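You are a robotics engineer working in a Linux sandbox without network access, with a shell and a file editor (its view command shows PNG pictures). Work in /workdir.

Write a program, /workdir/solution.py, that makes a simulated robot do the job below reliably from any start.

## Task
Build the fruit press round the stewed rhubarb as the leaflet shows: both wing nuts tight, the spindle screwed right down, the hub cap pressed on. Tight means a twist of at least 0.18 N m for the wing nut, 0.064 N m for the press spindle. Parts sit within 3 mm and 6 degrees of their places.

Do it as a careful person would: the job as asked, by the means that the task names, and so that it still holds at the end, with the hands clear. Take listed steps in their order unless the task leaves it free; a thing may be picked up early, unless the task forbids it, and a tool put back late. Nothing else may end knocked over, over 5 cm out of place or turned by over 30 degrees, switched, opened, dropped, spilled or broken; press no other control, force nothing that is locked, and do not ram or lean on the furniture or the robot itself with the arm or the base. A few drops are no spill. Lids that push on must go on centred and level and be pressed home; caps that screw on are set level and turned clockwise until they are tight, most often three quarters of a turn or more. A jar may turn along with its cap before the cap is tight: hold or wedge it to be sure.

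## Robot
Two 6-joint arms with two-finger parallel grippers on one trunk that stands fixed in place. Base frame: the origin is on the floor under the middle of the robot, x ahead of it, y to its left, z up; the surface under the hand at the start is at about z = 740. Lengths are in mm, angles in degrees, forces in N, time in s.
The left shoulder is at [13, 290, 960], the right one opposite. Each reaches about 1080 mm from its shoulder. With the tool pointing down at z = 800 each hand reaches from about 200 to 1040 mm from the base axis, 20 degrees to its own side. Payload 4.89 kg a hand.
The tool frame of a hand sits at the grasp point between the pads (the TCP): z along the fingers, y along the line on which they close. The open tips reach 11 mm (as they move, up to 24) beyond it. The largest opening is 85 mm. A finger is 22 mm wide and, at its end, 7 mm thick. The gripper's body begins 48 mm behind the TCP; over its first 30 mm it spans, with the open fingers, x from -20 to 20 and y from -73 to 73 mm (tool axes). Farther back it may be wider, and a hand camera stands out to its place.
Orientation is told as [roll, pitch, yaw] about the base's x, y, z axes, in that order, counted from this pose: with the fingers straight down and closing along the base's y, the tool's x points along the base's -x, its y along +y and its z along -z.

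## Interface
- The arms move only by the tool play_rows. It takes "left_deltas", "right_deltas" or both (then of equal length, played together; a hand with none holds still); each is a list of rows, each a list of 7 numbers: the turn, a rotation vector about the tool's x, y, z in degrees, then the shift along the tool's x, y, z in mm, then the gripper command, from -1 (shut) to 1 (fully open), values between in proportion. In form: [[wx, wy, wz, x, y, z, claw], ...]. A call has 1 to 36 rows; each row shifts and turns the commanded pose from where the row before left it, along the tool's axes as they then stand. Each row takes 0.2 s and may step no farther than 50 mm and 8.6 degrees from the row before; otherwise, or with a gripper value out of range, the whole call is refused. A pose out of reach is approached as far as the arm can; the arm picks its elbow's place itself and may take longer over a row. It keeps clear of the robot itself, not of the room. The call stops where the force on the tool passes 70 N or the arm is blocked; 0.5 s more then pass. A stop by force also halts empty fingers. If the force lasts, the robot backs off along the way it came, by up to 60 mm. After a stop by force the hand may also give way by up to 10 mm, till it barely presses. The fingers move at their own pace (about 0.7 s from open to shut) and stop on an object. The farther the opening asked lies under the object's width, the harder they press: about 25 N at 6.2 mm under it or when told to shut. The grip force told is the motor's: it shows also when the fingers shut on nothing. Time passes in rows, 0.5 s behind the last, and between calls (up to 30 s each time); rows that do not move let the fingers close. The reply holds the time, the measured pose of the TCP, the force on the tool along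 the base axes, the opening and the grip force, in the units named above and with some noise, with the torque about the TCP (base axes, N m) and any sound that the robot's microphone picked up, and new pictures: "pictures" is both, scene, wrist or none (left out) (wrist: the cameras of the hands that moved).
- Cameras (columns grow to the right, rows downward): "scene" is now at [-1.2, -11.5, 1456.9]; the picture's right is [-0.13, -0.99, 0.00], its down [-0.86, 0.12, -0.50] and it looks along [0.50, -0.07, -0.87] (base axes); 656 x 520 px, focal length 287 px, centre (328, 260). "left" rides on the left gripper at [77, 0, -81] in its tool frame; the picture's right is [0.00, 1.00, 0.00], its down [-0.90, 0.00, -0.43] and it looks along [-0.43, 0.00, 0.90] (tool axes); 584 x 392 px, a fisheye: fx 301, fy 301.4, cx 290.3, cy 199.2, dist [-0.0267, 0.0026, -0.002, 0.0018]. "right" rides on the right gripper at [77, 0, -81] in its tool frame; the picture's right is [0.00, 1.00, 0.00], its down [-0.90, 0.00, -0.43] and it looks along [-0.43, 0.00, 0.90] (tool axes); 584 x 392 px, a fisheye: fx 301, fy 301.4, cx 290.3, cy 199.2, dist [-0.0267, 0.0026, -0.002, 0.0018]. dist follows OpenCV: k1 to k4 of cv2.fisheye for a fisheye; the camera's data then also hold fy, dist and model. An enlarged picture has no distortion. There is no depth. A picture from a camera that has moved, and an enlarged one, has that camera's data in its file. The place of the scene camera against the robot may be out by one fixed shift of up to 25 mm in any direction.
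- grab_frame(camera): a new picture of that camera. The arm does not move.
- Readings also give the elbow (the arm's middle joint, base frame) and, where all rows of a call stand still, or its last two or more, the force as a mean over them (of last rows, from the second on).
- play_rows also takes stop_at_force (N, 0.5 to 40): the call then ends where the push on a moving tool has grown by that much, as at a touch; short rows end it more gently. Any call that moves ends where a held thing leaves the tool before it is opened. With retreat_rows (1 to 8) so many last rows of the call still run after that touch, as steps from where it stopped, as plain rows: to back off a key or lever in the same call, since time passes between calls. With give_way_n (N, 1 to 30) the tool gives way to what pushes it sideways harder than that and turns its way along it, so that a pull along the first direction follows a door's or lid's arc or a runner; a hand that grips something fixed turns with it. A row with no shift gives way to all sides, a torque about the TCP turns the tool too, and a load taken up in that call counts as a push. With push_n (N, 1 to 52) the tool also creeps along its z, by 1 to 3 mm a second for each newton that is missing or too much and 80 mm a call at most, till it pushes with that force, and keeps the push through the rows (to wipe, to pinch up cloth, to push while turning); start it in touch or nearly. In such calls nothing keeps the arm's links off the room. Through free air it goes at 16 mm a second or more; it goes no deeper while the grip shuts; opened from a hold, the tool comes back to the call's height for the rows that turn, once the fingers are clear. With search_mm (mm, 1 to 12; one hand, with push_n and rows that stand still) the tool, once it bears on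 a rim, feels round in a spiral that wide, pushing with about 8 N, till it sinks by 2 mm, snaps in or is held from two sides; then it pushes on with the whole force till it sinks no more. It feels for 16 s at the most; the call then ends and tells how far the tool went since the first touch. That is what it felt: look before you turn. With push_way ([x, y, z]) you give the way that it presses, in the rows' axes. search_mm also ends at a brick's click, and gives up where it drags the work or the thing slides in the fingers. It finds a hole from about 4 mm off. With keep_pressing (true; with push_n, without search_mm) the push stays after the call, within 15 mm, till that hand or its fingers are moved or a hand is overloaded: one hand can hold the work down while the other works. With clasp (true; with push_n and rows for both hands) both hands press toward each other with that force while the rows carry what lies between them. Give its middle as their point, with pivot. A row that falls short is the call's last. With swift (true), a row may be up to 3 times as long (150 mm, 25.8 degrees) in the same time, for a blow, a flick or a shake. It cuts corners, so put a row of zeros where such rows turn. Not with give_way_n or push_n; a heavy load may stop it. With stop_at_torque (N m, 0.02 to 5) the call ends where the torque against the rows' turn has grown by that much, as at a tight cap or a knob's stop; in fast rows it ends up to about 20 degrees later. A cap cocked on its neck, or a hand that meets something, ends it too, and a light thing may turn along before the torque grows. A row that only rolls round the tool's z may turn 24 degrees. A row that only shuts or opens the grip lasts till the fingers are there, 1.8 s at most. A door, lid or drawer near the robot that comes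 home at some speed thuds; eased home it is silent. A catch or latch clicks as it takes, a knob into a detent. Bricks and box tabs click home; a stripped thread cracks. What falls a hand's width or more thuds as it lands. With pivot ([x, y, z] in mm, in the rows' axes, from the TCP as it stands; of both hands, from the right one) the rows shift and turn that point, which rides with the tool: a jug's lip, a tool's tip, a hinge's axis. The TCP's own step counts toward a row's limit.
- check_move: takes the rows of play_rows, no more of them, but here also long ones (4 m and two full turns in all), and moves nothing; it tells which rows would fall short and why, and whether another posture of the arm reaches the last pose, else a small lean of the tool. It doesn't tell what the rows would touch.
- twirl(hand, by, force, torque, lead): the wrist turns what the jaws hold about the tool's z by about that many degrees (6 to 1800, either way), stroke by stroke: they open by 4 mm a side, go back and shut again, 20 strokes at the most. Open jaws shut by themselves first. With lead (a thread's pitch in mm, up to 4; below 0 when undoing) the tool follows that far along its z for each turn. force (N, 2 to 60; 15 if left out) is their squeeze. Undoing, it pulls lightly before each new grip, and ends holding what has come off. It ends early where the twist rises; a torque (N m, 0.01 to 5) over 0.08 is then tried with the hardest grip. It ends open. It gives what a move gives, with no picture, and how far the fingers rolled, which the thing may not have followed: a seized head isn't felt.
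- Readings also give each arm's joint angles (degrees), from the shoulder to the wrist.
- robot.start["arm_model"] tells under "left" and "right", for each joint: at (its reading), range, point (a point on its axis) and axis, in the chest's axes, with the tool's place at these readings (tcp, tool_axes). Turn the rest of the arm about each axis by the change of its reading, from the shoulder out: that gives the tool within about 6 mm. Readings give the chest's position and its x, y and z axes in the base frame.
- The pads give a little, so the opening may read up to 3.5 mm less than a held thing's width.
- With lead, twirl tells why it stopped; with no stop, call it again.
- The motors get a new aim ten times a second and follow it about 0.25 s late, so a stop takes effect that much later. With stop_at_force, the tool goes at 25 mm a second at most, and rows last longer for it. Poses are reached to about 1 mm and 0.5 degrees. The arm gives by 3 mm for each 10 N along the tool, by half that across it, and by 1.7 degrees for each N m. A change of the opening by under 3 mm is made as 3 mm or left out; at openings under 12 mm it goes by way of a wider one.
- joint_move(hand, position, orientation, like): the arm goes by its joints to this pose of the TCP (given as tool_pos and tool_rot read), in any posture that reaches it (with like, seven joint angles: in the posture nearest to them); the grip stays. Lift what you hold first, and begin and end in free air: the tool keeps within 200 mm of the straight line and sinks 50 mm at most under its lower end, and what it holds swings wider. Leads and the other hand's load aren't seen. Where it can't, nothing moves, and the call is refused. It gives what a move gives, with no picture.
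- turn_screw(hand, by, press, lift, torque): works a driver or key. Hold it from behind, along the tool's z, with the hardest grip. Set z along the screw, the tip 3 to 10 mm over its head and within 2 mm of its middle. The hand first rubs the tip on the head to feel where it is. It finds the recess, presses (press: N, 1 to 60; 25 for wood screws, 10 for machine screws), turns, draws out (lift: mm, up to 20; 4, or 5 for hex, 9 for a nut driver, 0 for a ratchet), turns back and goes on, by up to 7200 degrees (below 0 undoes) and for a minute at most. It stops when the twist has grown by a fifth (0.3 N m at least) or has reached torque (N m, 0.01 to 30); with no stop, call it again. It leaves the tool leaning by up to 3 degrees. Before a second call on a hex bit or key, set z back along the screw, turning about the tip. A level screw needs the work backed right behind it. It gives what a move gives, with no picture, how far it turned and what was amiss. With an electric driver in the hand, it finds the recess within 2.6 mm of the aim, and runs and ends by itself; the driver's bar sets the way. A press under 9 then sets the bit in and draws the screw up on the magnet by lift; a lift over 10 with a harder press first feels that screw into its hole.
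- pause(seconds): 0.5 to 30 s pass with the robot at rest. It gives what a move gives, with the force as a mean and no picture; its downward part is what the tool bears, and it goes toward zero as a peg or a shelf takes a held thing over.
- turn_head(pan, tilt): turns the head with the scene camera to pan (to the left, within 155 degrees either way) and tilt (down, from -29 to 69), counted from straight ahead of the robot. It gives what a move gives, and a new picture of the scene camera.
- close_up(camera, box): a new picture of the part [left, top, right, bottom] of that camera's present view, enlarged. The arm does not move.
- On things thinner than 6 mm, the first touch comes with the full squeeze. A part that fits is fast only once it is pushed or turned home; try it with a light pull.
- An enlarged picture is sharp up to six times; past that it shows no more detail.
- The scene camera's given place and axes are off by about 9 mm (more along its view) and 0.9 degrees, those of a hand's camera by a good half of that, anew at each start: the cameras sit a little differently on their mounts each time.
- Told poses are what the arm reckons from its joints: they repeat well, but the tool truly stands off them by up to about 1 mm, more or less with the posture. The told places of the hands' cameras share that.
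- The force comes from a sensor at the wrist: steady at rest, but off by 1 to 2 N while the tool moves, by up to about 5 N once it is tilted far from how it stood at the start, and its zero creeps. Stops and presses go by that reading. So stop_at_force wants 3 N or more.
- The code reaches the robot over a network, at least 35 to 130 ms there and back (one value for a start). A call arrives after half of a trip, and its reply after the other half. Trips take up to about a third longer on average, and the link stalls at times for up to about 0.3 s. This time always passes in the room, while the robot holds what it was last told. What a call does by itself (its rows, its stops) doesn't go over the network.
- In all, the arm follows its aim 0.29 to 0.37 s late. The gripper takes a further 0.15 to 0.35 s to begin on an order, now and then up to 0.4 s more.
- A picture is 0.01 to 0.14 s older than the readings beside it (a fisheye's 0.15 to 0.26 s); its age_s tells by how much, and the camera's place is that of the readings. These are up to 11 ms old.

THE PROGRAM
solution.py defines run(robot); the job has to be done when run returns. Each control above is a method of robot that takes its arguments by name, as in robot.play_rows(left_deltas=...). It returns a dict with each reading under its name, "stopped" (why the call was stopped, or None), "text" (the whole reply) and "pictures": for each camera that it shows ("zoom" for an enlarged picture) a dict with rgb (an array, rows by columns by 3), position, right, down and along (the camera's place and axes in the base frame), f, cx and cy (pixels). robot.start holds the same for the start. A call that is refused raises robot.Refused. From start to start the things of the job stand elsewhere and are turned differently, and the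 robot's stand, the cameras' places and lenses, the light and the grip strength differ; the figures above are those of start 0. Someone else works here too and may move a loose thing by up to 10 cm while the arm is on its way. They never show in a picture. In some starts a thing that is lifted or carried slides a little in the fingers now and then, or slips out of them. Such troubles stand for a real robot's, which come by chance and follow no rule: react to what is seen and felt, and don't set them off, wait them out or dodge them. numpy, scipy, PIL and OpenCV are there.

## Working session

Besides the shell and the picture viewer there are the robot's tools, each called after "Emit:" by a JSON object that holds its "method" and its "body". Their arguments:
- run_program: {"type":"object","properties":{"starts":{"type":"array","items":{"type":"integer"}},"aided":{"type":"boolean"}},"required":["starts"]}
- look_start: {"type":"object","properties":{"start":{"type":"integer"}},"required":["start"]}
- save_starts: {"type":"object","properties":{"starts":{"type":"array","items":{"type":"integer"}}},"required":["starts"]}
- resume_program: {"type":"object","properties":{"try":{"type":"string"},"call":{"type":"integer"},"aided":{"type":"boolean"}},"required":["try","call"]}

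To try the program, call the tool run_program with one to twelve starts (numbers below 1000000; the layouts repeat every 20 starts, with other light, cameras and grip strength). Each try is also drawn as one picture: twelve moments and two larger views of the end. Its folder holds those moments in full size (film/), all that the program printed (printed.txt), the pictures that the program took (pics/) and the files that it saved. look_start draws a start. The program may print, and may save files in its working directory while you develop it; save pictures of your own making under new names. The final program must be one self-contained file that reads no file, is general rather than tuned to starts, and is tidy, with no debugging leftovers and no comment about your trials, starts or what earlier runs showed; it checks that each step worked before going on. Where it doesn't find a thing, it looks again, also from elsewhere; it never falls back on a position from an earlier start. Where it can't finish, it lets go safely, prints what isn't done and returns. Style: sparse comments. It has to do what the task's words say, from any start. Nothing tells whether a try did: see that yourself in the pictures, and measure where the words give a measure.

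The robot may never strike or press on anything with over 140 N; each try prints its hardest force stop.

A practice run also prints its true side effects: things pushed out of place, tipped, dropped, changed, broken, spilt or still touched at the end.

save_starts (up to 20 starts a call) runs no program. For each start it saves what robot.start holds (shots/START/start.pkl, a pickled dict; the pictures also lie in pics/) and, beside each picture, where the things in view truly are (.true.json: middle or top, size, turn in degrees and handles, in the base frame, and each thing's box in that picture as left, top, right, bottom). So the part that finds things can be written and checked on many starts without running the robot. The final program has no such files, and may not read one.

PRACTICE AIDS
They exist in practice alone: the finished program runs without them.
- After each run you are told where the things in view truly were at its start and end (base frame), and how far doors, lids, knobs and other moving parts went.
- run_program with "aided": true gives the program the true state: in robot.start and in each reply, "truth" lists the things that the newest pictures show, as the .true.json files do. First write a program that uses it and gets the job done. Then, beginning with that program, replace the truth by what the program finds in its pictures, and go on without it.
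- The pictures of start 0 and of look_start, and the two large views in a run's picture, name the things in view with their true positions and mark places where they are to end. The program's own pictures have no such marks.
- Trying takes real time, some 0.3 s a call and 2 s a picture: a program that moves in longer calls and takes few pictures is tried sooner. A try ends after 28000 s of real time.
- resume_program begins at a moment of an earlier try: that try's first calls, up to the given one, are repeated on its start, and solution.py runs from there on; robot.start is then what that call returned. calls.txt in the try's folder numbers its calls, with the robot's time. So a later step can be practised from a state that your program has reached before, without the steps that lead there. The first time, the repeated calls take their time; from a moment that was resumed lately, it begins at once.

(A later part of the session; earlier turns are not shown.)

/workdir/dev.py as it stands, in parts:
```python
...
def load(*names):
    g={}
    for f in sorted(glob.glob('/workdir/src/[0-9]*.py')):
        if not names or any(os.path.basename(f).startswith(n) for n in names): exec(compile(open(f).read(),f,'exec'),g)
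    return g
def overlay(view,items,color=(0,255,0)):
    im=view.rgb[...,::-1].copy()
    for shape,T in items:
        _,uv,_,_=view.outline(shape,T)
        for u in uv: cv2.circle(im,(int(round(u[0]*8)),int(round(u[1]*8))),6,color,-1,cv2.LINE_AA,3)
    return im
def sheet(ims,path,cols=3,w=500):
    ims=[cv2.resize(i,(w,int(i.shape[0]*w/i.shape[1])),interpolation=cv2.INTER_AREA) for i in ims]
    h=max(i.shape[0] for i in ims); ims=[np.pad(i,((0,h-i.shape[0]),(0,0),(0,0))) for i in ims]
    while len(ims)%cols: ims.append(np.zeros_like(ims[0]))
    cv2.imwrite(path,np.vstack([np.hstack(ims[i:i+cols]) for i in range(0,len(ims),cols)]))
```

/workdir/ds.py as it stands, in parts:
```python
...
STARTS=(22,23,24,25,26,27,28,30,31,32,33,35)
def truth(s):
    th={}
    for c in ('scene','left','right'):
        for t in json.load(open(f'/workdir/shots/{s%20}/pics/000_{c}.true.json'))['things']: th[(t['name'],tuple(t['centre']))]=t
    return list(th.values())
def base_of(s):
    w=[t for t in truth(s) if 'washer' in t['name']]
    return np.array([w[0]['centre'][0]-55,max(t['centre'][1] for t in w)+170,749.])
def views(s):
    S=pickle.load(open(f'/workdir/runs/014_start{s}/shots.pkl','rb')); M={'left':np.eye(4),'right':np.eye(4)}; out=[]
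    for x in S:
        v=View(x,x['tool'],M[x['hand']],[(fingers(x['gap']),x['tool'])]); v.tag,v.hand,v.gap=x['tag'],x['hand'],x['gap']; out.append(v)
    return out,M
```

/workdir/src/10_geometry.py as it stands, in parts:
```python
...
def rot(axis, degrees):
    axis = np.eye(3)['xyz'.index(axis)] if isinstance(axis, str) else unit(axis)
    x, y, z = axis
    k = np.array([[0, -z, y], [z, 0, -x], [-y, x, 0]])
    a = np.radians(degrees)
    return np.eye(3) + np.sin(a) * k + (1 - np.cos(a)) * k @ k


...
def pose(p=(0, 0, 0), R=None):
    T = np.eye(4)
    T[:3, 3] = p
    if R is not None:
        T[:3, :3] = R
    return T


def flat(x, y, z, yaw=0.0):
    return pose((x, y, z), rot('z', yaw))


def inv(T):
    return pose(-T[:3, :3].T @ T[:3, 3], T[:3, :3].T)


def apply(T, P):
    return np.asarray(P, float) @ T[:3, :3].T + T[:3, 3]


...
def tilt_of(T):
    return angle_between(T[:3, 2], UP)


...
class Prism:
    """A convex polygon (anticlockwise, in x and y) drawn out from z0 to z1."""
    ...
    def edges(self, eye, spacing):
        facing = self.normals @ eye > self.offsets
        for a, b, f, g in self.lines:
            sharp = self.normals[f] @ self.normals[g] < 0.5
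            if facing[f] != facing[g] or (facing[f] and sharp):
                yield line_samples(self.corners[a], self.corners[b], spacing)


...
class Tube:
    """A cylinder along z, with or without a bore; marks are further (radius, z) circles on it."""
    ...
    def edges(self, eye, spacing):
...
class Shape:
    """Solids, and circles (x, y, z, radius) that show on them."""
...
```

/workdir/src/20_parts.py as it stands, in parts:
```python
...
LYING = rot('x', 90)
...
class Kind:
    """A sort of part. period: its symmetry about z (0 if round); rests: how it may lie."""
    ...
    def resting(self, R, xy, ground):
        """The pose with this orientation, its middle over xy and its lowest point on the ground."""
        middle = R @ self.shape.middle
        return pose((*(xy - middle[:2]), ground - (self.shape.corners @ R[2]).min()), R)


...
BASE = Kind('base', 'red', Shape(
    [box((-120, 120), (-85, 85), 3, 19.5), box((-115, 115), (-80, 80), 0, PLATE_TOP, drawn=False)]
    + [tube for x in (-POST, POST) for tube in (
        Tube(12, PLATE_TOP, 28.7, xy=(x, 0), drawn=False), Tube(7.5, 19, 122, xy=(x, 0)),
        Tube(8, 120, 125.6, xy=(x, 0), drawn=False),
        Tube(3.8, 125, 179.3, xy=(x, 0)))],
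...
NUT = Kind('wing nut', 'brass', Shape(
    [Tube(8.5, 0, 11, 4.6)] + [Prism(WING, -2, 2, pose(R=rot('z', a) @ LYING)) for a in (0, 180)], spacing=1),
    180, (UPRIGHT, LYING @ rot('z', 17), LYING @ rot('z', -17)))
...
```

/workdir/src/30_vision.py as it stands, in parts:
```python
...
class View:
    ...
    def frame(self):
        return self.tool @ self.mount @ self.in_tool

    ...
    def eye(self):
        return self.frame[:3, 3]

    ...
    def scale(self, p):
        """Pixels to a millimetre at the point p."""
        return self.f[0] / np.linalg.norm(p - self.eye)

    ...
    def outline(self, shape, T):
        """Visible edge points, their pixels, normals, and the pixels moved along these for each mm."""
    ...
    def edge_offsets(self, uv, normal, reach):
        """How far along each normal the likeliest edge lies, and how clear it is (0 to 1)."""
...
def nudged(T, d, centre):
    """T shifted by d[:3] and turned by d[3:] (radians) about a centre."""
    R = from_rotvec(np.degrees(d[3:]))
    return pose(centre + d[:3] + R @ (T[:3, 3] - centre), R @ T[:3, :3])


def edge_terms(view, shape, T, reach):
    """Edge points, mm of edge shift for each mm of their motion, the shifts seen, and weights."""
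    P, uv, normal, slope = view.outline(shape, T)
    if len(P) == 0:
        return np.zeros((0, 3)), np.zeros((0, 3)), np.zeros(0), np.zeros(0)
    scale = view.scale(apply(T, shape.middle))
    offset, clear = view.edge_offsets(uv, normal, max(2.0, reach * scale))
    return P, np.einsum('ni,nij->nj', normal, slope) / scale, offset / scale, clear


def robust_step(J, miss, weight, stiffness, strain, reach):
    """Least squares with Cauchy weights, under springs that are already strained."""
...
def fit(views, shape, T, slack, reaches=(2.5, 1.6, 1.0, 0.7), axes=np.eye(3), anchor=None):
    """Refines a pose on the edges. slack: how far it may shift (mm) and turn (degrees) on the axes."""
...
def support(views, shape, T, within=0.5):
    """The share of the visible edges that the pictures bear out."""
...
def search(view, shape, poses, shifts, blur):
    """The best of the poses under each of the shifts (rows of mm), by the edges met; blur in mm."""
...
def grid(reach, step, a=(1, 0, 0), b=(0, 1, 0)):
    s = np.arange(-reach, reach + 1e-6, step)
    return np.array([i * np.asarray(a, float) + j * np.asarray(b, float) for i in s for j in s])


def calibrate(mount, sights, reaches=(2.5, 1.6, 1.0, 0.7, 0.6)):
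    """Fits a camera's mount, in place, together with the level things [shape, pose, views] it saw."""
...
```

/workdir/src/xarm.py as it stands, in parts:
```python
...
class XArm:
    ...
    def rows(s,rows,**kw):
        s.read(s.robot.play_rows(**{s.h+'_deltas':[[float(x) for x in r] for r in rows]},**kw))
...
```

```bash
cd /workdir && cat src/xarm.py dev.py ds.py t_c.py; cat x6.py
```

```text
import pickle, time
LOG=open('log.txt','w')
def log(*a): print(*a,file=LOG,flush=True)
np.set_printoptions(precision=1,suppress=True,linewidth=170)
def tool_at(p,yaw=0,pitch=0,roll=0): return pose(p,rot('z',yaw)@rot('y',pitch)@rot('x',roll)@DOWN)
class XArm:
    def __init__(s,robot,h):
        s.robot,s.h=robot,h; s.read(robot.start); s.aim=s.tool.copy(); s.opening=min(85,s.gap)
    def read(s,r):
        h=s.h; s.r=r
        s.tool=pose(r[h+'_tool_pos'],Rotation.from_euler('xyz',r[h+'_tool_rot'],degrees=True).as_matrix()@DOWN)
        s.gap=r[h+'_finger_gap']
    def show(s,tag=''):
        r=s.r;h=s.h
        extra=[l for l in r['text'].split('\n') if not l.startswith(('time','left_','right_','chest','head pan','left joints','right joints'))]
        log('%-10s'%tag,r['time'],r[h+'_tool_pos'],r[h+'_tool_rot'],'err',s.tool[:3,3]-s.aim[:3,3],'F',r[h+'_ft_force'],'T',r[h+'_torque'],'gap',r[h+'_finger_gap'],r[h+'_gripper_force'],'STOP' if r['stopped'] else '',[e[:150] for e in extra if 'changed by as much' not in e] or '')
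    def rows(s,rows,**kw):
        s.read(s.robot.play_rows(**{s.h+'_deltas':[[float(x) for x in r] for r in rows]},**kw))
    def go(s,*goals,opening=None,step=48,settle=1,tag=None,resync=True,**kw):
        if opening is not None: s.opening=opening
        claw=min(1,max(-1,s.opening/42.5-1)); rows=[]; start=s.aim.copy()
        for B in goals:
            A=s.aim; rv=rotvec(A[:3,:3].T@B[:3,:3]); d=B[:3,3]-A[:3,3]
            n=int(max(1,np.ceil(np.linalg.norm(d)/step),np.ceil(np.linalg.norm(rv)/8.3)))
            for i in range(n): rows.append(list(rv/n)+list((A[:3,:3]@from_rotvec(rv*i/n)).T@d/n)+[claw])
            s.aim=B.copy()
        rows+=[[0]*6+[claw]]*settle
        for k in range(0,len(rows),36):
            s.rows(rows[k:k+36],**kw)
            if s.r['stopped']: break
        if tag or s.r['stopped']: s.show(tag or 'STOP')
        if s.r['stopped'] or 'push_n' in kw:
            d=unit(s.aim[:3,3]-start[:3,3]) if np.linalg.norm(s.aim[:3,3]-start[:3,3])>.1 else s.aim[:3,2]
            if 'push_n' in kw or 'stop_at_torque' in kw: s.aim=s.tool.copy()
            else: s.aim=shifted(s.aim,d*((s.tool[:3,3]-s.aim[:3,3])@d))
    def rel(s,d,**kw): s.go(shifted(s.aim,np.array(d,float)),**kw)
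    def grip(s,mm,tag='grip'):
        s.opening=mm; s.rows([[0]*6+[min(1,max(-1,mm/42.5-1))]]); s.show(tag)
    def over(s,T,z=1000,**kw):
        A=s.aim.copy(); A[2,3]=max(z,A[2,3]); B=T.copy(); B[2,3]=z
        s.go(A,B,T,**kw)
    def zoom(s,P,size):
        v=np.array([[0,1,0],[-.9024,0,-.4307],[-.4307,0,.9024]])@(apply(inv(s.tool),np.array(P,float))-[76,0,-81])
        th=np.arctan2(np.hypot(v[0],v[1]),v[2]); u=301*th*v[:2]/max(1e-9,np.hypot(v[0],v[1]))+[290,199]
        w=size/np.linalg.norm(v)*301/2
        return s.robot.close_up(camera=s.h,box=[float(max(0,u[0]-w)),float(max(0,u[1]-w)),float(min(584,u[0]+w)),float(min(392,u[1]+w))])
    def held(s,size=120): return s.zoom(apply(s.tool,[0,0,25]),size)
def scene(robot,P,size):
    c=SCENE; d=np.array(P,float)-c['position']; z=d@c['along']; u=c['cx']+c['f']*(d@c['right'])/z; v=c['cy']+c['f']*(d@c['down'])/z; w=size/z*c['f']/2
    robot.close_up(camera='scene',box=[float(u-w),float(v-w*.8),float(u+w),float(v+w*.8)])
def tips(w): return 11+np.sqrt(57.5**2-(37-(85-w)/2)**2)-44

def truth(robot,h,name,near):
    r=robot.grab_frame(camera=h); t=r['truth']; t=t['things'] if isinstance(t,dict) else t
    c=[x for x in t if name in x['name']]
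    x=min(c,key=lambda x:np.hypot(x['centre'][0]-near[0],x['centre'][1]-near[1])); log('truth',x); return x
import glob,pickle,sys,os
import numpy as np, cv2
np.set_printoptions(precision=2,suppress=True,linewidth=170)
def load(*names):
    g={}
    for f in sorted(glob.glob('/workdir/src/[0-9]*.py')):
        if not names or any(os.path.basename(f).startswith(n) for n in names): exec(compile(open(f).read(),f,'exec'),g)
    return g
def overlay(view,items,color=(0,255,0)):
    im=view.rgb[...,::-1].copy()
    for shape,T in items:
        _,uv,_,_=view.outline(shape,T)
        for u in uv: cv2.circle(im,(int(round(u[0]*8)),int(round(u[1]*8))),6,color,-1,cv2.LINE_AA,3)
    return im
def sheet(ims,path,cols=3,w=500):
    ims=[cv2.resize(i,(w,int(i.shape[0]*w/i.shape[1])),interpolation=cv2.INTER_AREA) for i in ims]
    h=max(i.shape[0] for i in ims); ims=[np.pad(i,((0,h-i.shape[0]),(0,0),(0,0))) for i in ims]
    while len(ims)%cols: ims.append(np.zeros_like(ims[0]))
    cv2.imwrite(path,np.vstack([np.hstack(ims[i:i+cols]) for i in range(0,len(ims),cols)]))
from dev import *
import json
G=load('10','15','20','30','35'); globals().update(G)
STARTS=(22,23,24,25,26,27,28,30,31,32,33,35)
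def truth(s):
    th={}
    for c in ('scene','left','right'):
        for t in json.load(open(f'/workdir/shots/{s%20}/pics/000_{c}.true.json'))['things']: th[(t['name'],tuple(t['centre']))]=t
    return list(th.values())
def base_of(s):
    w=[t for t in truth(s) if 'washer' in t['name']]
    return np.array([w[0]['centre'][0]-55,max(t['centre'][1] for t in w)+170,749.])
def views(s):
    S=pickle.load(open(f'/workdir/runs/014_start{s}/shots.pkl','rb')); M={'left':np.eye(4),'right':np.eye(4)}; out=[]
    for x in S:
        v=View(x,x['tool'],M[x['hand']],[(fingers(x['gap']),x['tool'])]); v.tag,v.hand,v.gap=x['tag'],x['hand'],x['gap']; out.append(v)
    return out,M
from ds import *
import time
ims=[]
for s in STARTS:
    V,M=views(s); B=base_of(s); h='right'
    vs=[v for v in V if v.hand==h and v.tag=='cal']+[[v for v in V if v.tag=='survey'][3]]
    sights=[[BASE.shape,flat(*B,90),vs]]
    calibrate(M[h],sights,(8,8,6,6,4,4,3,2.5,1.6,1,.7,.6)); T=sights[0][1]
    print(s,T[:3,3]-B,round(yaw_of(T),2),apply(M[h],LENS)-LENS,rotvec(M[h][:3,:3]),round(support(vs,BASE.shape,T),2))
    for i,v in enumerate(V):
        if v.tag=='nut' and V[i-1].tag!='nut':
            c=v.frame[:3,3]+v.frame[:3,2]*170
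            t=min([t for t in truth(s) if 'nut' in t['name']],key=lambda t:np.linalg.norm(t['centre']-c)); c=np.array(t['centre']); g=749 if c[2]>752 else 740
            best=[]
            for rest in NUT.rests[1:]:
                T=search(v,NUT.shape,[NUT.resting(rot('z',t['yaw']+a)@rest,c[:2],g) for a in (-6,-3,0,3,6,180)],grid(8,.5),.4)[0][1]
                best.append(fit(V[i:i+2],NUT.shape,T,np.array([3,3,3,4,4,4.])))
            T,sc=max(best,key=lambda b:b[1]); print('    nut',[round(b[1],2) for b in best],apply(T,(0,0,11))-[*c[:2],g+8.5],round(tilt_of(T),1),round(np.degrees(np.arcsin(T[2,0])),1))
            if len(ims)<6: ims+=[overlay(x,[(NUT.shape,T)]) for x in V[i:i+2]]
sheet(ims,'pics/a.png',3,540)
def pic(A,box,tag):
    c=A.robot.close_up(camera=A.h,box=[float(b) for b in box])['pictures']['zoom']; SH.append(dict(c,tool=A.tool.copy(),gap=A.gap,hand=A.h,tag=tag)); return c
def zoom(A,P,size,tag):
    c=A.zoom(P,size)['pictures']['zoom']; SH.append(dict(c,tool=A.tool.copy(),gap=A.gap,hand=A.h,tag=tag)); return c
def cam(P,dist,yaw=0,tilt=0):
    R=rot('z',yaw)@rot('y',25.5-tilt)@DOWN
    return pose(np.array(P,float)-R@GAZE*dist-R@LENS,R)
def fix(A,T):
    A.aim=A.tool.copy(); A.go(T,settle=2)
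def run(robot):
    global SH
    SH=[]; t0=time.time()
    L,R=XArm(robot,'left'),XArm(robot,'right')
    tr=robot.start['truth']; tr=tr['things'] if isinstance(tr,dict) else tr
    w=[t for t in tr if 'washer' in t['name']]; bx=w[0]['centre'][0]-55; by=max(t['centre'][1] for t in w)+170
    B=np.array([bx,by,749.])
    try:
        L.go(cam(B+(0,60,60),250,0,0),settle=3); zoom(L,B+(0,0,40),330,'cal')
        L.go(cam(B+(0,30,60),270,-70,20),settle=3); zoom(L,B+(0,0,60),330,'cal')
        L.go(cam(B+(0,30,60),270,60,10),settle=3); zoom(L,B+(0,0,60),330,'cal')
        L.go(cam(B+(100,290,0),340,0,0),settle=3); pic(L,(94,0,486,392),'survey')
        L.go(tool_at((380,480,1050),20))
        R.go(cam(B+(170,-290,0),300),settle=3); pic(R,(94,0,486,392),'survey')
        R.go(cam(B+(0,-290,0),300),settle=3); pic(R,(94,0,486,392),'survey')
        R.go(cam(B+(-20,-40,0),330),settle=3); pic(R,(94,0,486,392),'survey')
        R.go(cam(B+(0,-30,60),270,70,20),settle=3); zoom(R,B+(0,0,60),330,'cal')
        R.go(cam(B+(0,-30,60),270,-60,10),settle=3); zoom(R,B+(0,0,60),330,'cal')
        log('survey',time.time()-t0)
        nuts=[t for t in tr if 'nut' in t['name'] and 85<t['tilt']<95 and np.hypot(t['centre'][0]-60,t['centre'][1]+420)>300]
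        for k,t in enumerate(nuts):
            c=np.array(t['centre'],float); ground=749 if c[2]>752 else 740
            R.over(cam(c,170,0,0),z=1020 if k==0 else 900,settle=3)
            t=truth(robot,'right','nut',c); c=np.array(t['centre'],float)
            v=View(zoom(R,c,80,'nut'),R.tool,np.eye(4))
            R.go(cam(c,170,0,35),settle=3); v2=View(zoom(R,c,80,'nut'),R.tool,np.eye(4))
            best=[]
            for rest in NUT.rests[1:]:
                sc=0
                for vv in (v,v2):
                    T=search(vv,NUT.shape,[NUT.resting(rot('z',t['yaw']+a)@rest,c[:2],ground) for a in (0,180)],grid(8,.5),.4)[0][1]
                    T,s=fit([vv],NUT.shape,T,np.array([3,3,3,2,2,3.])); sc+=s
                best.append((sc,T))
            log([round(b[0],2) for b in best]); N=max(best,key=lambda b:b[0])[1]
            N=shifted(N,c-apply(N,(0,0,11))); slope=np.degrees(np.arcsin(N[2,0]))
            variant=(int(bx/50+by/50+c[0])+k)%3; roll=(0,8,15)[variant]*np.sign(slope)
            x=unit(N[:3,2]*[1,1,0]); z=-UP; y=np.cross(z,x); side=np.sign(y@N[:3,0])
            Rt=np.c_[x,y,z]; Rt=swing(y,y*np.cos(np.radians(roll))+UP*side*np.sin(np.radians(roll)))@Rt
            tip=apply(N,(0,0,17)); tip[2]=ground+28*np.sin(np.radians(abs(roll)))+1
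            T=pose(tip,Rt)@pose((0,0,-tips(42)))
            if abs(solve_arm('right',T[None])[0][0,5])>165 : log('skip'); continue
            H=shifted(T,(0,0,40)); mid=tool_at(R.aim[:3,3],yaw_of(H@pose(R=DOWN))/2)
            R.go(mid,H,opening=50,settle=4)
            t2=truth(robot,'right','nut',c)
            if np.linalg.norm(np.array(t2['centre'])-c)>2: log('moved'); R.go(shifted(mid,(0,0,30))); continue
            fix(R,shifted(T,(0,0,6))); log('VARIANT roll',roll,'slope',slope)
            R.rel((0,0,-12),stop_at_force=3,step=3,tag='touch'); zoom(R,apply(R.tool,(0,0,22)),70,'touch')
            R.grip(44); zoom(R,apply(R.tool,(0,0,22)),70,'44')
            R.grip(39); zoom(R,apply(R.tool,(0,0,22)),70,'39')
            R.rel((0,0,15),settle=2,tag='lifted'); zoom(R,apply(R.tool,(0,0,22)),70,'lift')
            if R.gap>40: R.grip(0); zoom(R,apply(R.tool,(0,0,22)),70,'hard')
            R.rel((0,0,-14),stop_at_force=3,step=4); R.grip(52); R.go(H,shifted(mid,(0,0,30)))
    except Exception as e:
        import traceback; log(traceback.format_exc())
    log('wall',time.time()-t0,'sim',R.r['time'],time.time())
    pickle.dump(SH,open('shots.pkl','wb'))
```

View /workdir/start0/pics/000_scene.png

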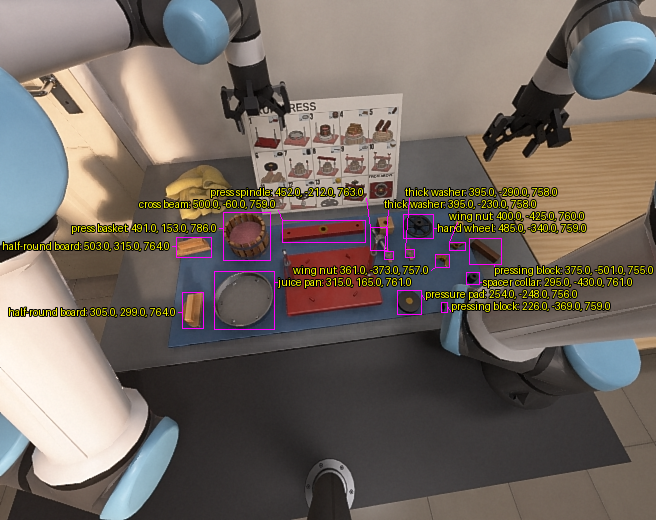

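```bash
cd /workdir && ls runs runs/014_start22 runs/006_start0 | head -80; ls pics; cat t_truth2.py; cat t_cal.py
```

```text
runs:
002_start0
003_start0
004_start0
005_start0
006_start0
007_start0
008_start0
009_start1
010_start1
011_start1
012_start1
013_start1
014_start22
014_start23
014_start24
014_start25
014_start26
014_start27
014_start28
014_start30
014_start31
014_start32
014_start33
014_start35

runs/006_start0:
calls.txt
film
film.png
log.txt
pics
printed.txt
shots.pkl
solution.py

runs/014_start22:
calls.txt
film
film.png
log.txt
pics
printed.txt
shots.pkl
solution.py
a.png
b.png
c.png
ov0.png
ov12.png
ov16.png
ov4.png
ov8.png
import json,glob,collections
by=collections.defaultdict(list)
for s in range(20):
    th={}
    for c in ('scene','left','right'):
        for t in json.load(open(f'shots/{s}/pics/000_{c}.true.json'))['things']:
            th[(t['name'],tuple(t['centre']))]=t
    for k,t in sorted(th.items()):
        by[t['name']].append((s,t))
for n,l in by.items():
    print(n,len(l), set(tuple(t['size']) for s,t in l))
    print('; '.join(f"{s}:{int(t['centre'][0])},{int(t['centre'][1])},{int(t['centre'][2])} y{int(t['yaw'])}"+(f" t{t['tilt']}" if t['tilt'] else '') for s,t in l))
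from dev import *
globals().update(load('10','30')); 
import builtins
LENS=np.array([77.,0,-81]); calibrate.__globals__['LENS']=LENS
S=pickle.load(open('runs/006_start0/shots.pkl','rb'))
M={'left':np.eye(4),'right':np.eye(4)}
def tool(r,h): return pose(r[h+'_tool_pos'],Rotation.from_euler('xyz',r[h+'_tool_rot'],degrees=True).as_matrix()@DOWN)
def camT(c):
    u,_,vt=np.linalg.svd(np.c_[c['right'],c['down'],c['along']]); return pose(c['position'],u@vt)
st=pickle.load(open('shots/0/start.pkl','rb'))
IT={h:inv(tool(st,h))@camT(st['pictures'][h]) for h in M}
V={}
for s in S:
    v=View(s,camT(s)@inv(IT[s['hand']]),M[s['hand']]); V.setdefault(s['tag'],[]).append(v)
if __name__=='__main__':
    for v in V['collar']+V['nut']: print(v.tool[:3,3],v.centre,v.f)
    washer=Shape([Tube(12,0,3,5)],spacing=1)
    beam=Shape([box((-118,118),(-17,17),0,20)],[(0,0,20,13),(0,0,20,7),(100,0,20,4.7),(-100,0,20,4.7)])
    pad=Shape([Tube(29,0,14,marks=[(8,14)])])
    stand=Shape([box((-20,20),(-20,20),0,35)],[(0,0,35,7.7)])
    sights=[[washer,flat(395,-290,757),V['washer']],[beam,flat(500,-60,749,90),V['beam']+V['base']+V['stand'][1:2]],[pad,flat(254,-248,749),V['pad']],[stand,flat(490,-240,749),V['stand']]]
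    for sh,T,vs in sights:
        for v in vs:
            f=search(v,sh,[T],grid(12,.7),.5); print(f[0][0].round(2),f[0][1][:3,3]-T[:3,3],v.eye) if f else 0
    calibrate(M['right'],sights,(8,8,6,6,4,4,3,2.5,1.6,1,.7,.6))
    print(apply(M['right'],LENS)-LENS,rotvec(M['right'][:3,:3]))
    ims=[]
    for sh,T,vs in sights:
        print(T[:3,3],yaw_of(T),[round(support([v],sh,T),2) for v in vs]); ims+=[overlay(v,[(sh,T)]) for v in vs[:3]]
    sheet(ims,'pics/a.png',4,380)
```

```bash
cd /workdir && cat > t_n.py <<'E'
from ds import *
ims=[]
for s in STARTS:
    V,M=views(s)
    for i,v in enumerate(V):
        if v.tag=='nut': ims.append(v.rgb[...,::-1]); print(s,i,v.rgb.shape)
sheet(ims[:12],'pics/a.png',4,420)
E
python3 t_n.py; python3 - <<'E'
import pickle
S=pickle.load(open('/workdir/runs/006_start0/shots.pkl','rb'))
print([(s['tag'],s['hand']) for s in S])
E
python3 t_truth2.py
```

```text
23 9 (584, 584, 3)
23 10 (584, 584, 3)
23 16 (584, 584, 3)
23 17 (584, 584, 3)
24 9 (584, 584, 3)
24 10 (584, 584, 3)
24 16 (584, 584, 3)
24 17 (584, 584, 3)
25 9 (584, 584, 3)
25 10 (584, 584, 3)
25 15 (584, 584, 3)
25 16 (584, 584, 3)
26 9 (584, 584, 3)
26 10 (584, 584, 3)
26 16 (584, 584, 3)
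26 17 (584, 584, 3)
27 9 (584, 584, 3)
27 10 (584, 584, 3)
28 9 (584, 584, 3)
28 10 (584, 584, 3)
28 16 (584, 584, 3)
28 17 (584, 584, 3)
30 9 (584, 584, 3)
30 10 (584, 584, 3)
30 15 (584, 584, 3)
30 16 (584, 584, 3)
31 9 (584, 584, 3)
31 10 (584, 584, 3)
32 9 (584, 584, 3)
32 10 (584, 584, 3)
32 11 (584, 584, 3)
32 12 (584, 584, 3)
33 9 (584, 584, 3)
33 10 (584, 584, 3)
33 15 (584, 584, 3)
33 16 (584, 584, 3)
35 9 (584, 584, 3)
35 10 (584, 584, 3)
35 16 (584, 584, 3)
35 17 (584, 584, 3)
[('board', 'left'), ('board', 'left'), ('board', 'left'), ('board', 'left'), ('pan', 'left'), ('pan', 'left'), ('pan', 'left'), ('basket', 'left'), ('basket', 'left'), ('basket', 'left'), ('base', 'right'), ('base', 'right'), ('base', 'right'), ('stud', 'right'), ('stud', 'right'), ('stud', 'right'), ('post', 'right'), ('beam', 'right'), ('beam', 'right'), ('stand', 'right'), ('stand', 'right'), ('stand', 'right'), ('washer', 'right'), ('washer', 'right'), ('washer', 'right'), ('wheel', 'right'), ('wheel', 'right'), ('cap', 'right'), ('cap', 'right'), ('cap', 'right'), ('nut', 'right'), ('nut', 'right'), ('nut', 'right'), ('collar', 'right'), ('collar', 'right'), ('pad', 'right'), ('pad', 'right'), ('gripper', 'left'), ('fingers', 'right'), ('gripper', 'left'), ('fingers', 'right'), ('gripper', 'left'), ('fingers', 'right'), ('gripper', 'left'), ('gripper', 'left'), ('gripper', 'left')]
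cross beam 20 {(236.0, 34.0, 20.0)}
0:500,-60,759 y-90; 1:600,-60,759 y-90; 2:500,-10,759 y-90; 3:800,-60,759 y-90; 4:550,-60,759 y-90; 5:616,-44,759 y106; 6:650,40,759 y-90; 7:504,17,759 y-111; 8:600,-10,759 y-90; 9:500,-110,759 y-90; 10:550,-10,759 y-90; 11:500,-10,759 y-90; 12:500,-110,759 y-90; 13:597,19,759 y98; 14:550,-110,759 y-90; 15:509,-38,759 y89; 16:500,-60,759 y-90; 17:650,-60,759 y-90; 18:600,-10,759 y-90; 19:550,-60,759 y-90
half-round board 40 {(92.0, 45.0, 31.0)}
0:305,299,764 y0; 0:503,315,764 y-82; 1:388,302,764 y137; 1:603,314,764 y-177; 2:305,348,764 y0; 2:529,346,764 y-93; 3:605,299,764 y0; 3:711,316,764 y-108; 4:335,302,764 y-83; 4:521,323,764 y-2; 5:493,312,764 y93; 5:592,318,764 y-72; 6:455,398,764 y0; 6:585,398,764 y0; 7:382,362,764 y-142; 7:493,335,764 y118; 8:408,363,764 y-146; 8:621,337,764 y-22; 9:305,249,764 y0; 9:538,222,764 y-171; 10:344,346,764 y-24; 10:556,359,764 y20; 11:286,367,764 y-81; 11:435,348,764 y0; 12:313,257,764 y-171; 12:454,261,764 y35; 13:405,349,764 y0; 13:569,342,764 y38; 14:355,249,764 y0; 14:485,249,764 y0; 15:468,357,764 y-102; 15:577,344,764 y-19; 16:295,297,764 y-9; 16:495,288,764 y75; 17:455,299,764 y0; 17:599,315,764 y125; 18:407,366,764 y-121; 18:560,360,764 y-32; 19:355,298,764 y0; 19:556,279,764 y145
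hand wheel 20 {(89.0, 89.0, 24.0)}
0:485,-340,759 y-90; 1:585,-340,759 y-90; 2:485,-290,759 y-90; 3:811,-338,759 y-7; 4:535,-340,759 y-90; 5:585,-340,759 y-90; 6:635,-240,759 y-90; 7:514,-311,759 y-161; 8:585,-290,759 y-90; 9:485,-390,759 y-90; 10:535,-290,759 y-90; 11:485,-290,759 y-90; 12:485,-390,759 y-90; 13:585,-290,759 y-90; 14:535,-390,759 y-90; 15:535,-290,759 y-90; 16:485,-340,759 y-90; 17:427,-495,755 y-89 t8; 18:608,-284,759 y-168; 19:523,-338,759 y165
juice pan 20 {(148.0, 148.0, 24.0)}
0:315,165,761 y-90; 1:415,165,761 y-90; 2:300,209,761 y-173; 3:615,165,761 y-90; 4:365,165,761 y-90; 5:426,161,761 y100; 6:438,267,761 y-168; 7:303,216,761 y-172; 8:415,215,761 y-90; 9:315,115,761 y-90; 10:365,215,761 y-90; 11:315,215,761 y-90; 12:315,115,761 y-90; 13:382,209,761 y-85; 14:365,115,761 y-90; 15:335,232,761 y-177; 16:315,165,761 y-90; 17:465,165,761 y-90; 18:389,210,761 y169; 19:365,165,761 y-90
press basket 20 {(112.0, 109.0, 75.0)}
0:491,153,786 y-136; 1:580,165,786 y-90; 2:480,215,786 y-90; 3:780,165,786 y-90; 4:530,165,786 y-90; 5:580,165,786 y-90; 6:630,265,786 y-90; 7:480,215,786 y-90; 8:563,184,786 y-85; 9:480,115,786 y-90; 10:530,215,786 y-90; 11:480,215,786 y-90; 12:472,129,786 y-12; 13:580,215,786 y-90; 14:544,125,786 y20; 15:561,179,786 y-180; 16:480,165,786 y-90; 17:630,165,786 y-90; 18:583,197,786 y95; 19:530,165,786 y-90
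press spindle 20 {(30.0, 30.0, 96.0)}
0:452,-212,763 y49 t78; 1:557,-263,764 y94 t90; 2:490,-190,797 y-90; 3:750,-236,764 y57 t90; 4:534,-205,764 y-156 t90; 5:553,-224,764 y68 t90; 6:677,-150,764 y-32 t90; 7:482,-233,764 y-16 t90; 8:590,-190,797 y-90; 9:490,-290,797 y-90; 10:492,-179,764 y67 t90; 11:450,-205,764 y115 t90; 12:490,-290,797 y-90; 13:542,-206,764 y65 t90; 14:495,-307,764 y161 t90; 15:558,-103,764 y-105 t90; 16:452,-249,764 y100 t90; 17:650,-278,764 y26 t90; 18:600,-149,764 y7 t90; 19:566,-212,764 y68 t90
pressing block 40 {(20.0, 80.0, 20.0)}
0:226,-369,759 y177; 0:375,-501,755 y-51 t8; 1:369,-453,759 y172; 1:409,-294,759 y-103; 2:227,9,759 y3; 2:326,-281,759 y178; 3:528,-226,759 y101; 3:538,-328,759 y-67; 4:352,-243,759 y-48; 4:439,-492,750 y96 t90; 5:347,-233,759 y135; 5:358,-441,759 y4; 6:396,-152,759 y-91; 6:457,-225,759 y-144; 7:271,-419,759 y-90; 7:319,-232,759 y109; 8:399,-311,759 y82; 8:458,-432,757 y174 t10; 9:244,-276,759 y-59; 9:307,-390,759 y12; 10:309,-396,759 y167; 10:346,-314,759 y102; 11:221,-444,750 y-85 t90; 11:222,-176,759 y74; 12:241,-546,750 y83; 12:370,-554,755 y-36 t7; 13:326,-215,759 y-116; 13:600,-445,750 y80; 14:284,-276,759 y104; 14:386,-472,759 y103; 15:277,-183,759 y35; 15:292,-283,759 y-65; 16:224,-71,759 y175; 16:295,-290,759 y-90; 17:373,-236,759 y-29; 17:562,-500,750 y-103; 18:395,-240,759 y-90; 18:429,-181,759 y97; 19:297,-489,750 y75; 19:339,-272,759 y-178
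pressure pad 20 {(58.0, 58.0, 14.0)}
0:254,-248,756 y121; 1:411,-366,756 y-88; 2:367,-451,747 y0; 3:797,-502,747 y-65; 4:335,-357,756 y-90; 5:378,-329,756 y94; 6:413,-401,747 y126; 7:226,-256,756 y-155; 8:395,-413,756 y-18; 9:338,-550,747 y-71; 10:549,-393,756 y-47; 11:396,-432,753 y-25 t13; 12:285,-407,756 y-90; 13:414,-439,752 y34 t11; 14:335,-407,756 y-90; 15:493,-450,747 y145; 16:236,-454,756 y37; 17:381,-327,756 y114; 18:321,-372,756 y117; 19:289,-390,756 y-179
spacer collar 40 {(22.0, 21.0, 24.0)}
0:242,-468,761 y-32; 0:295,-430,761 y123; 1:455,-425,761 y-94; 1:541,-423,761 y47; 2:224,-323,761 y-37; 2:240,-373,761 y-123; 3:555,-493,752 y82; 3:614,-363,761 y-160; 4:293,-493,750 y3 t90; 4:353,-420,761 y118; 5:403,-497,750 y170 t90; 5:575,-450,761 y157; 6:380,-316,761 y-29; 6:637,-404,752 y168; 7:201,-138,750 y-90 t90; 7:357,-347,761 y92; 8:320,-447,750 y-3 t90; 8:353,-178,761 y-48; 9:227,-483,761 y172; 9:417,-461,761 y167; 10:320,-224,761 y-55; 10:365,-445,750 y2 t90; 11:234,-386,761 y-122; 11:328,-409,761 y-115; 12:298,-463,761 y-118; 12:519,-548,752 y-94; 13:333,-339,761 y58; 13:480,-309,761 y-69; 14:278,-413,761 y154; 14:299,-498,761 y136; 15:301,-379,761 y95; 15:490,-181,761 y-179; 16:326,-366,761 y72; 16:489,-490,750 y-3 t90; 17:465,-284,761 y-163; 17:641,-380,761 y98; 18:353,-451,752 y105; 18:470,-451,752 y19; 19:371,-457,761 y59; 19:495,-425,761 y3
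thick washer 40 {(24.0, 23.0, 3.0)}
0:395,-290,758 y-90; 0:395,-230,758 y-90; 1:495,-290,758 y-90; 1:495,-230,758 y-90; 2:395,-240,758 y-90; 2:395,-180,758 y-90; 3:695,-290,758 y-90; 3:695,-230,758 y-90; 4:445,-290,758 y-90; 4:445,-230,758 y-90; 5:495,-290,758 y-90; 5:495,-230,758 y-90; 6:545,-190,758 y-90; 6:545,-130,758 y-90; 7:395,-240,758 y-90; 7:395,-180,758 y-90; 8:495,-240,758 y-90; 8:495,-180,758 y-90; 9:395,-340,758 y-90; 9:395,-280,758 y-90; 10:445,-240,758 y-90; 10:445,-180,758 y-90; 11:395,-240,758 y-90; 11:395,-180,758 y-90; 12:395,-340,758 y-90; 12:395,-280,758 y-90; 13:495,-240,758 y-90; 13:495,-180,758 y-90; 14:445,-340,758 y-90; 14:445,-280,758 y-90; 15:445,-240,758 y-90; 15:445,-180,758 y-90; 16:395,-290,758 y-90; 16:395,-230,758 y-90; 17:545,-290,758 y-90; 17:545,-230,758 y-90; 18:495,-240,758 y-90; 18:495,-180,758 y-90; 19:445,-290,758 y-90; 19:445,-230,758 y-90
wing nut 40 {(42.0, 17.0, 22.0)}
0:361,-373,757 y-136 t90; 0:400,-425,760 y-90; 1:452,-485,748 y21 t123; 1:507,-366,757 y-44 t90; 2:279,-248,757 y-12 t90; 2:292,-431,748 y78 t91; 3:621,-433,757 y-80 t90; 3:625,-284,757 y-127 t90; 4:474,-415,757 y162 t90; 4:516,-491,748 y-163 t90; 5:456,-346,757 y146 t90; 5:478,-443,757 y-155 t90; 6:533,-397,748 y-114 t90; 6:543,-277,757 y2 t90; 7:341,-444,748 y-90 t90; 7:409,-323,757 y-42 t90; 8:486,-290,757 y8 t90; 8:550,-443,748 y-109 t90; 9:370,-405,760 y-90; 9:461,-547,748 y85 t90; 10:417,-425,748 y155 t88; 10:445,-297,757 y-157 t90; 11:289,-414,757 y-74 t90; 11:393,-301,757 y83 t90; 12:356,-474,757 y-13 t90; 12:375,-398,757 y56 t90; 13:387,-327,757 y125 t90; 13:493,-365,757 y-107 t90; 14:381,-533,749 y18 t131; 14:442,-414,757 y59 t90; 15:412,-261,757 y-91 t90; 15:463,-363,757 y-121 t90; 16:369,-492,748 y-173 t90; 16:400,-393,757 y18 t90; 17:508,-339,757 y-76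 t90; 17:591,-316,757 y87 t90; 18:455,-284,757 y42 t90; 18:527,-402,757 y-31 t90; 19:431,-382,757 y-153 t90; 19:452,-485,748 y32 t90
```

View /workdir/pics/a.png

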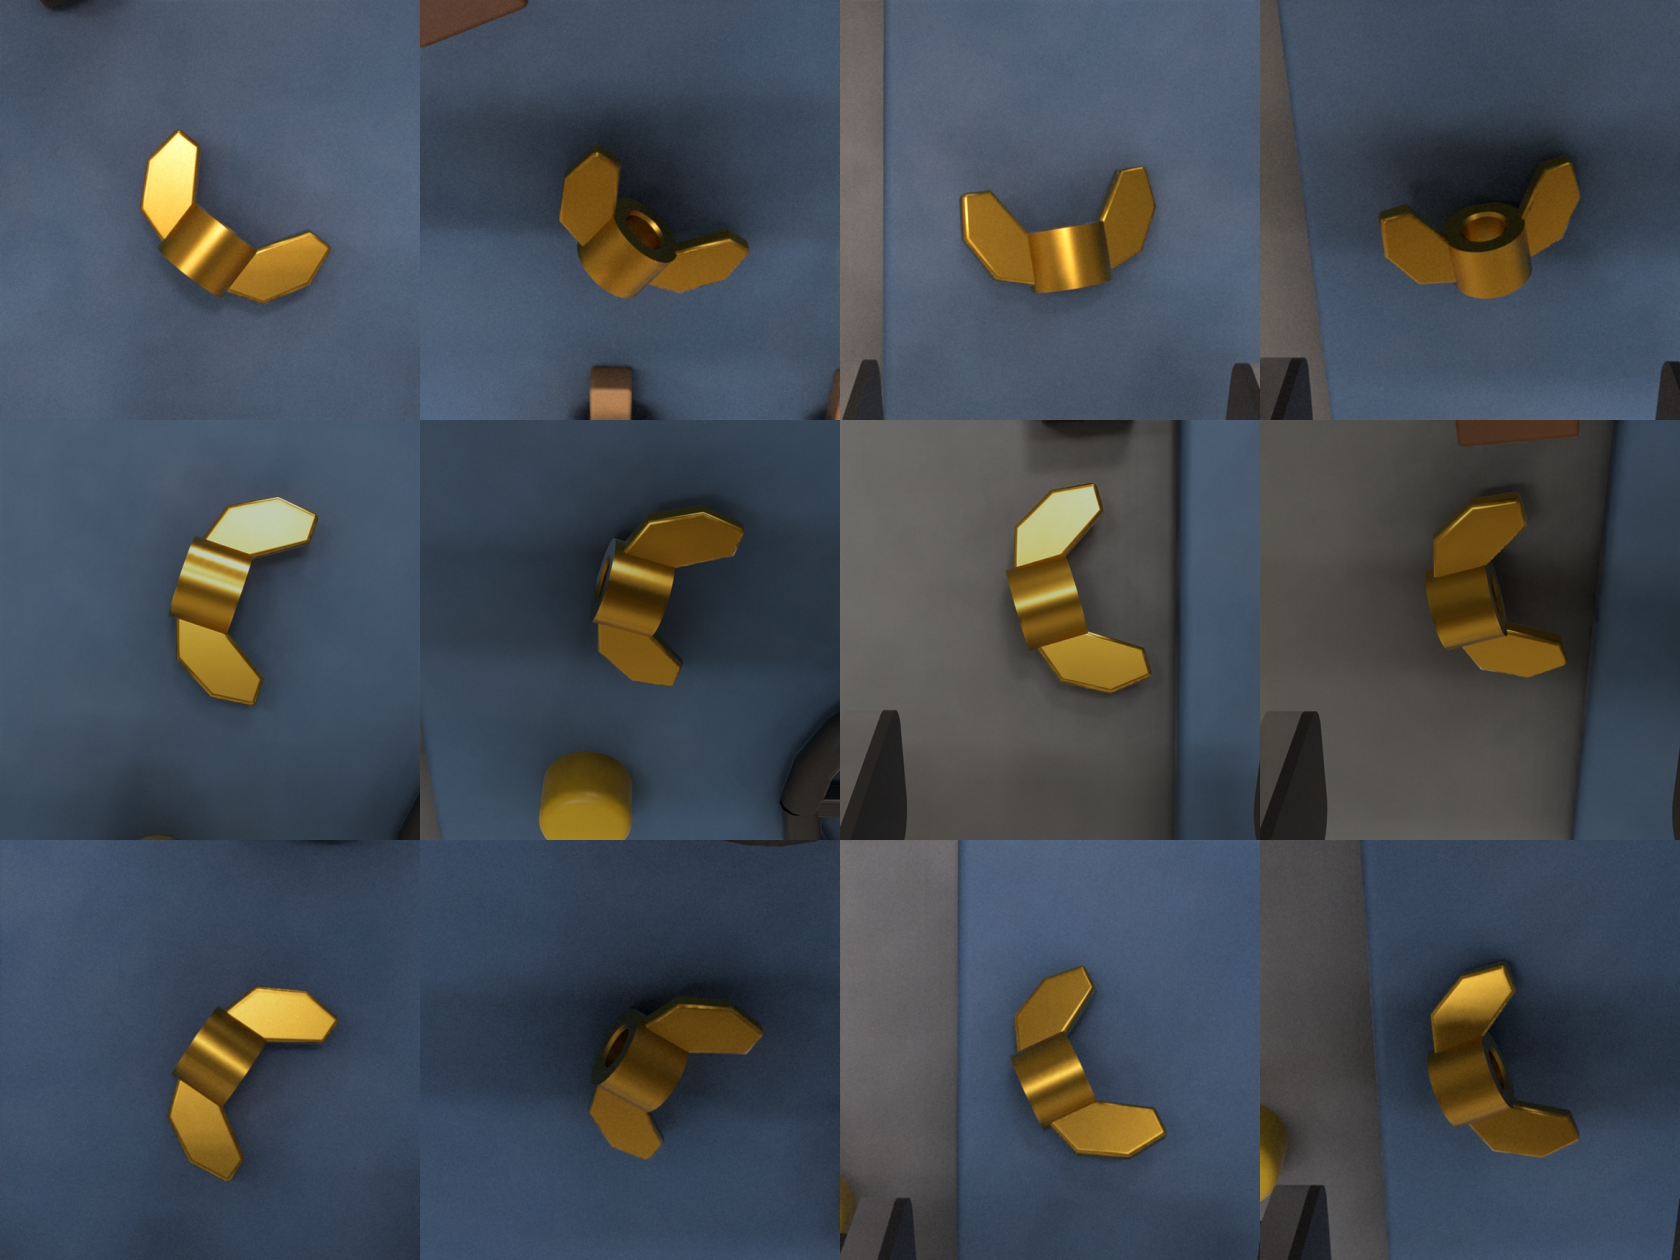

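```bash
cd /workdir && cat > tune.py <<'E'
from ds import *
def strength(view,blur=1.2):
    if not hasattr(view,'ten'):
        image=cv2.GaussianBlur(view.image,(0,0),blur); gain=1/(image.mean(2,keepdims=True)+40)/8
        gx,gy=cv2.Sobel(image,-1,1,0)*gain,cv2.Sobel(image,-1,0,1)*gain
        view.ten=np.dstack([(gx*gx).sum(2),2*(gx*gy).sum(2),(gy*gy).sum(2)])
    return view.ten
def tune(make,p,sights,slack,rounds=4,reach=1.2,verbose=True):
    """Gauss-Newton on shape numbers and poses together (nearest-edge association by projection)."""
    from scipy.spatial import cKDTree
    p=np.array(p,float)
    for it in range(rounds):
        sh=make(p); n=len(p); m=len(sights); rows=[]
        alt=[make(p+0.2*e) for e in np.eye(n)]
        for i,(T,vs) in enumerate(sights):
            for v in vs:
                P,uv,normal,slope=v.outline(sh,T)
                if len(P)<5: continue
                sc=v.scale(apply(T,sh.middle)); off,clear=v.edge_offsets(uv,normal,max(2,reach*sc))
                pull=np.einsum('ni,nij->nj',normal,slope)/sc
                J=np.zeros((len(P),n+6*m)); J[:,n+6*i:n+6*i+6]=np.c_[pull,np.cross(P-apply(T,sh.middle),pull)]
                for k,a in enumerate(alt):
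                    Q,tq=a.edges(apply(inv(T),v.eye)); Q=apply(T,Q); tq=tq@T[:3,:3].T
                    d,j=cKDTree(Q).query(P); dv=Q[j]-P; dv-=tq[j]*np.sum(dv*tq[j],1)[:,None]
                    g=np.sum(dv*pull,1)/0.2; J[:,k]=np.where(np.linalg.norm(dv,axis=1)<0.35,g,0)
                rows.append((J,off/sc,clear))
        st=np.diag(np.r_[np.full(n,1.),np.tile(np.r_[slack[:3],np.radians(slack[3:])],m)]**-2.)
        d=robust_step(*map(np.concatenate,zip(*rows)),st,np.zeros(n+6*m),reach)
        p+=d[:n]
        for i,s in enumerate(sights): s[0]=nudged(s[0],d[n+6*i:n+6*i+6],apply(s[0],sh.middle))
        if verbose: print(it,p,np.mean([support(vs,make(p),T) for T,vs in sights]).round(3))
    return p
E
cat > t_n.py <<'E'
from tune import *
def make(p):
    W=[(7.5,p[0]),(p[1],p[2]),(p[3],p[4]),(p[5],p[6]),(p[7],p[8]),(7.5,p[9])]
    return Shape([Tube(p[10],0,p[11],p[12])]+[Prism(W,-p[13],p[13],pose(R=rot('z',a)@LYING)) for a in (0,180)],spacing=1)
p=[1.2, 14,3.5, 20.5,13, 20.3,21, 15,22, 12, 8.2,12.5,4.4,1.6]
sh=make(p); sights=[]; K=Kind('n','b',sh)
for s in STARTS:
    V,M=views(s); B=base_of(s); h='right'
    vs=[v for v in V if v.hand==h and v.tag=='cal']+[[v for v in V if v.tag=='survey'][3]]
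    sg=[[BASE.shape,flat(*B,90),vs]]
    calibrate(M[h],sg,(8,8,6,6,4,4,3,2.5,1.6,1,.7,.6))
    for i,v in enumerate(V):
        if v.tag=='nut' and V[i-1].tag!='nut':
            c=v.frame[:3,3]+v.frame[:3,2]*170
            t=min([t for t in truth(s) if 'nut' in t['name']],key=lambda t:np.linalg.norm(t['centre']-c)); c=np.array(t['centre']); g=749 if c[2]>752 else 740
            best=[]
            for rest in NUT.rests[1:]:
                T=search(v,sh,[K.resting(rot('z',t['yaw']+a)@rest,c[:2],g) for a in (-6,-3,0,3,6,180)],grid(8,.5),.4)[0][1]
                best.append(fit(V[i:i+2],sh,T,np.array([3,3,3,4,4,4.])))
            T,sc=max(best,key=lambda b:b[1]); print(s,[round(b[1],2) for b in best],round(tilt_of(T),1),round(np.degrees(np.arcsin(T[2,0])),1))
            sights.append([T,V[i:i+2]])
p=tune(make,p,sights[:12],np.array([2,2,2,3,3,3.]),8)
for T,vs in sights[:12]: print(round(tilt_of(T),1),round(np.degrees(np.arcsin(T[2,0])),1),apply(T,make(p).corners)[:,2].min().round(1))
sheet([overlay(x,[(make(p),T)]) for T,vs in sights[:3] for x in vs],'pics/a.png',3,540)
E
time python3 t_n.py
```

```text
23 [np.float32(0.73), np.float32(0.75)] 91.0 -12.2
23 [np.float32(0.87), np.float32(0.67)] 91.1 17.2
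24 [np.float32(0.81), np.float32(0.81)] 89.4 -9.8
24 [np.float32(0.79), np.float32(0.81)] 90.7 -12.3
25 [np.float32(0.78), np.float32(0.79)] 90.3 -11.9
25 [np.float32(0.71), np.float32(0.93)] 89.5 -16.4
26 [np.float32(0.95), np.float32(0.71)] 89.0 16.1
26 [np.float32(0.84), np.float32(0.8)] 90.0 9.1
27 [np.float32(0.8), np.float32(0.8)] 90.3 11.9
28 [np.float32(0.79), np.float32(0.79)] 89.5 11.0
28 [np.float32(0.79), np.float32(0.78)] 88.8 10.4
30 [np.float32(0.79), np.float32(0.8)] 89.3 -11.6
30 [np.float32(0.9), np.float32(0.72)] 89.2 17.2
31 [np.float32(0.78), np.float32(0.76)] 91.3 10.2
32 [np.float32(0.77), np.float32(0.81)] 91.9 -9.2
33 [np.float32(0.77), np.float32(0.78)] 90.5 -11.8
33 [np.float32(0.61), np.float32(0.87)] 89.5 -16.4
35 [np.float32(0.84), np.float32(0.85)] 89.1 -10.8
35 [np.float32(0.63), np.float32(0.91)] 89.5 -16.2
0 [ 1.42 14.92  3.93 20.59 12.98 20.12 21.21 14.8  21.76 11.67  8.25 12.22  4.88  1.23] 0.893
1 [ 1.4  15.3   4.13 20.63 13.14 19.98 21.51 14.67 21.7  11.53  8.27 12.21  5.05  0.88] 0.923
2 [ 1.37 15.4   4.17 20.64 13.22 19.85 21.6  14.67 21.65 11.48  8.26 12.22  5.06  0.65] 0.939
3 [ 1.34 15.49  4.2  20.71 13.32 19.76 21.67 14.61 21.6  11.39  8.22 12.21  5.07  0.48] 0.946
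4 [ 1.32 15.55  4.21 20.74 13.29 19.74 21.67 14.56 21.56 11.32  8.21 12.21  5.07  0.4 ] 0.948
5 [ 1.3  15.57  4.2  20.74 13.2  19.75 21.67 14.53 21.53 11.27  8.2  12.21  5.08  0.33] 0.952
6 [ 1.29 15.57  4.19 20.74 13.12 19.75 21.66 14.5  21.53 11.2   8.21 12.21  5.09  0.3 ] 0.953
7 [ 1.28 15.58  4.17 20.74 13.1  19.75 21.67 14.47 21.52 11.15  8.2  12.21  5.08  0.27] 0.95
90.9 -4.1 748.7
90.9 17.5 748.9
88.9 -0.2 750.6
90.1 -5.1 740.6
90.2 -5.5 750.1
90.2 -14.9 750.6
88.3 16.9 749.5
90.0 -2.3 740.2
90.4 5.4 749.4
89.3 5.3 749.3
88.8 -0.0 740.3
89.4 -0.7 749.6
real	0m11.648s
user	0m12.715s
sys	0m0.334s
```

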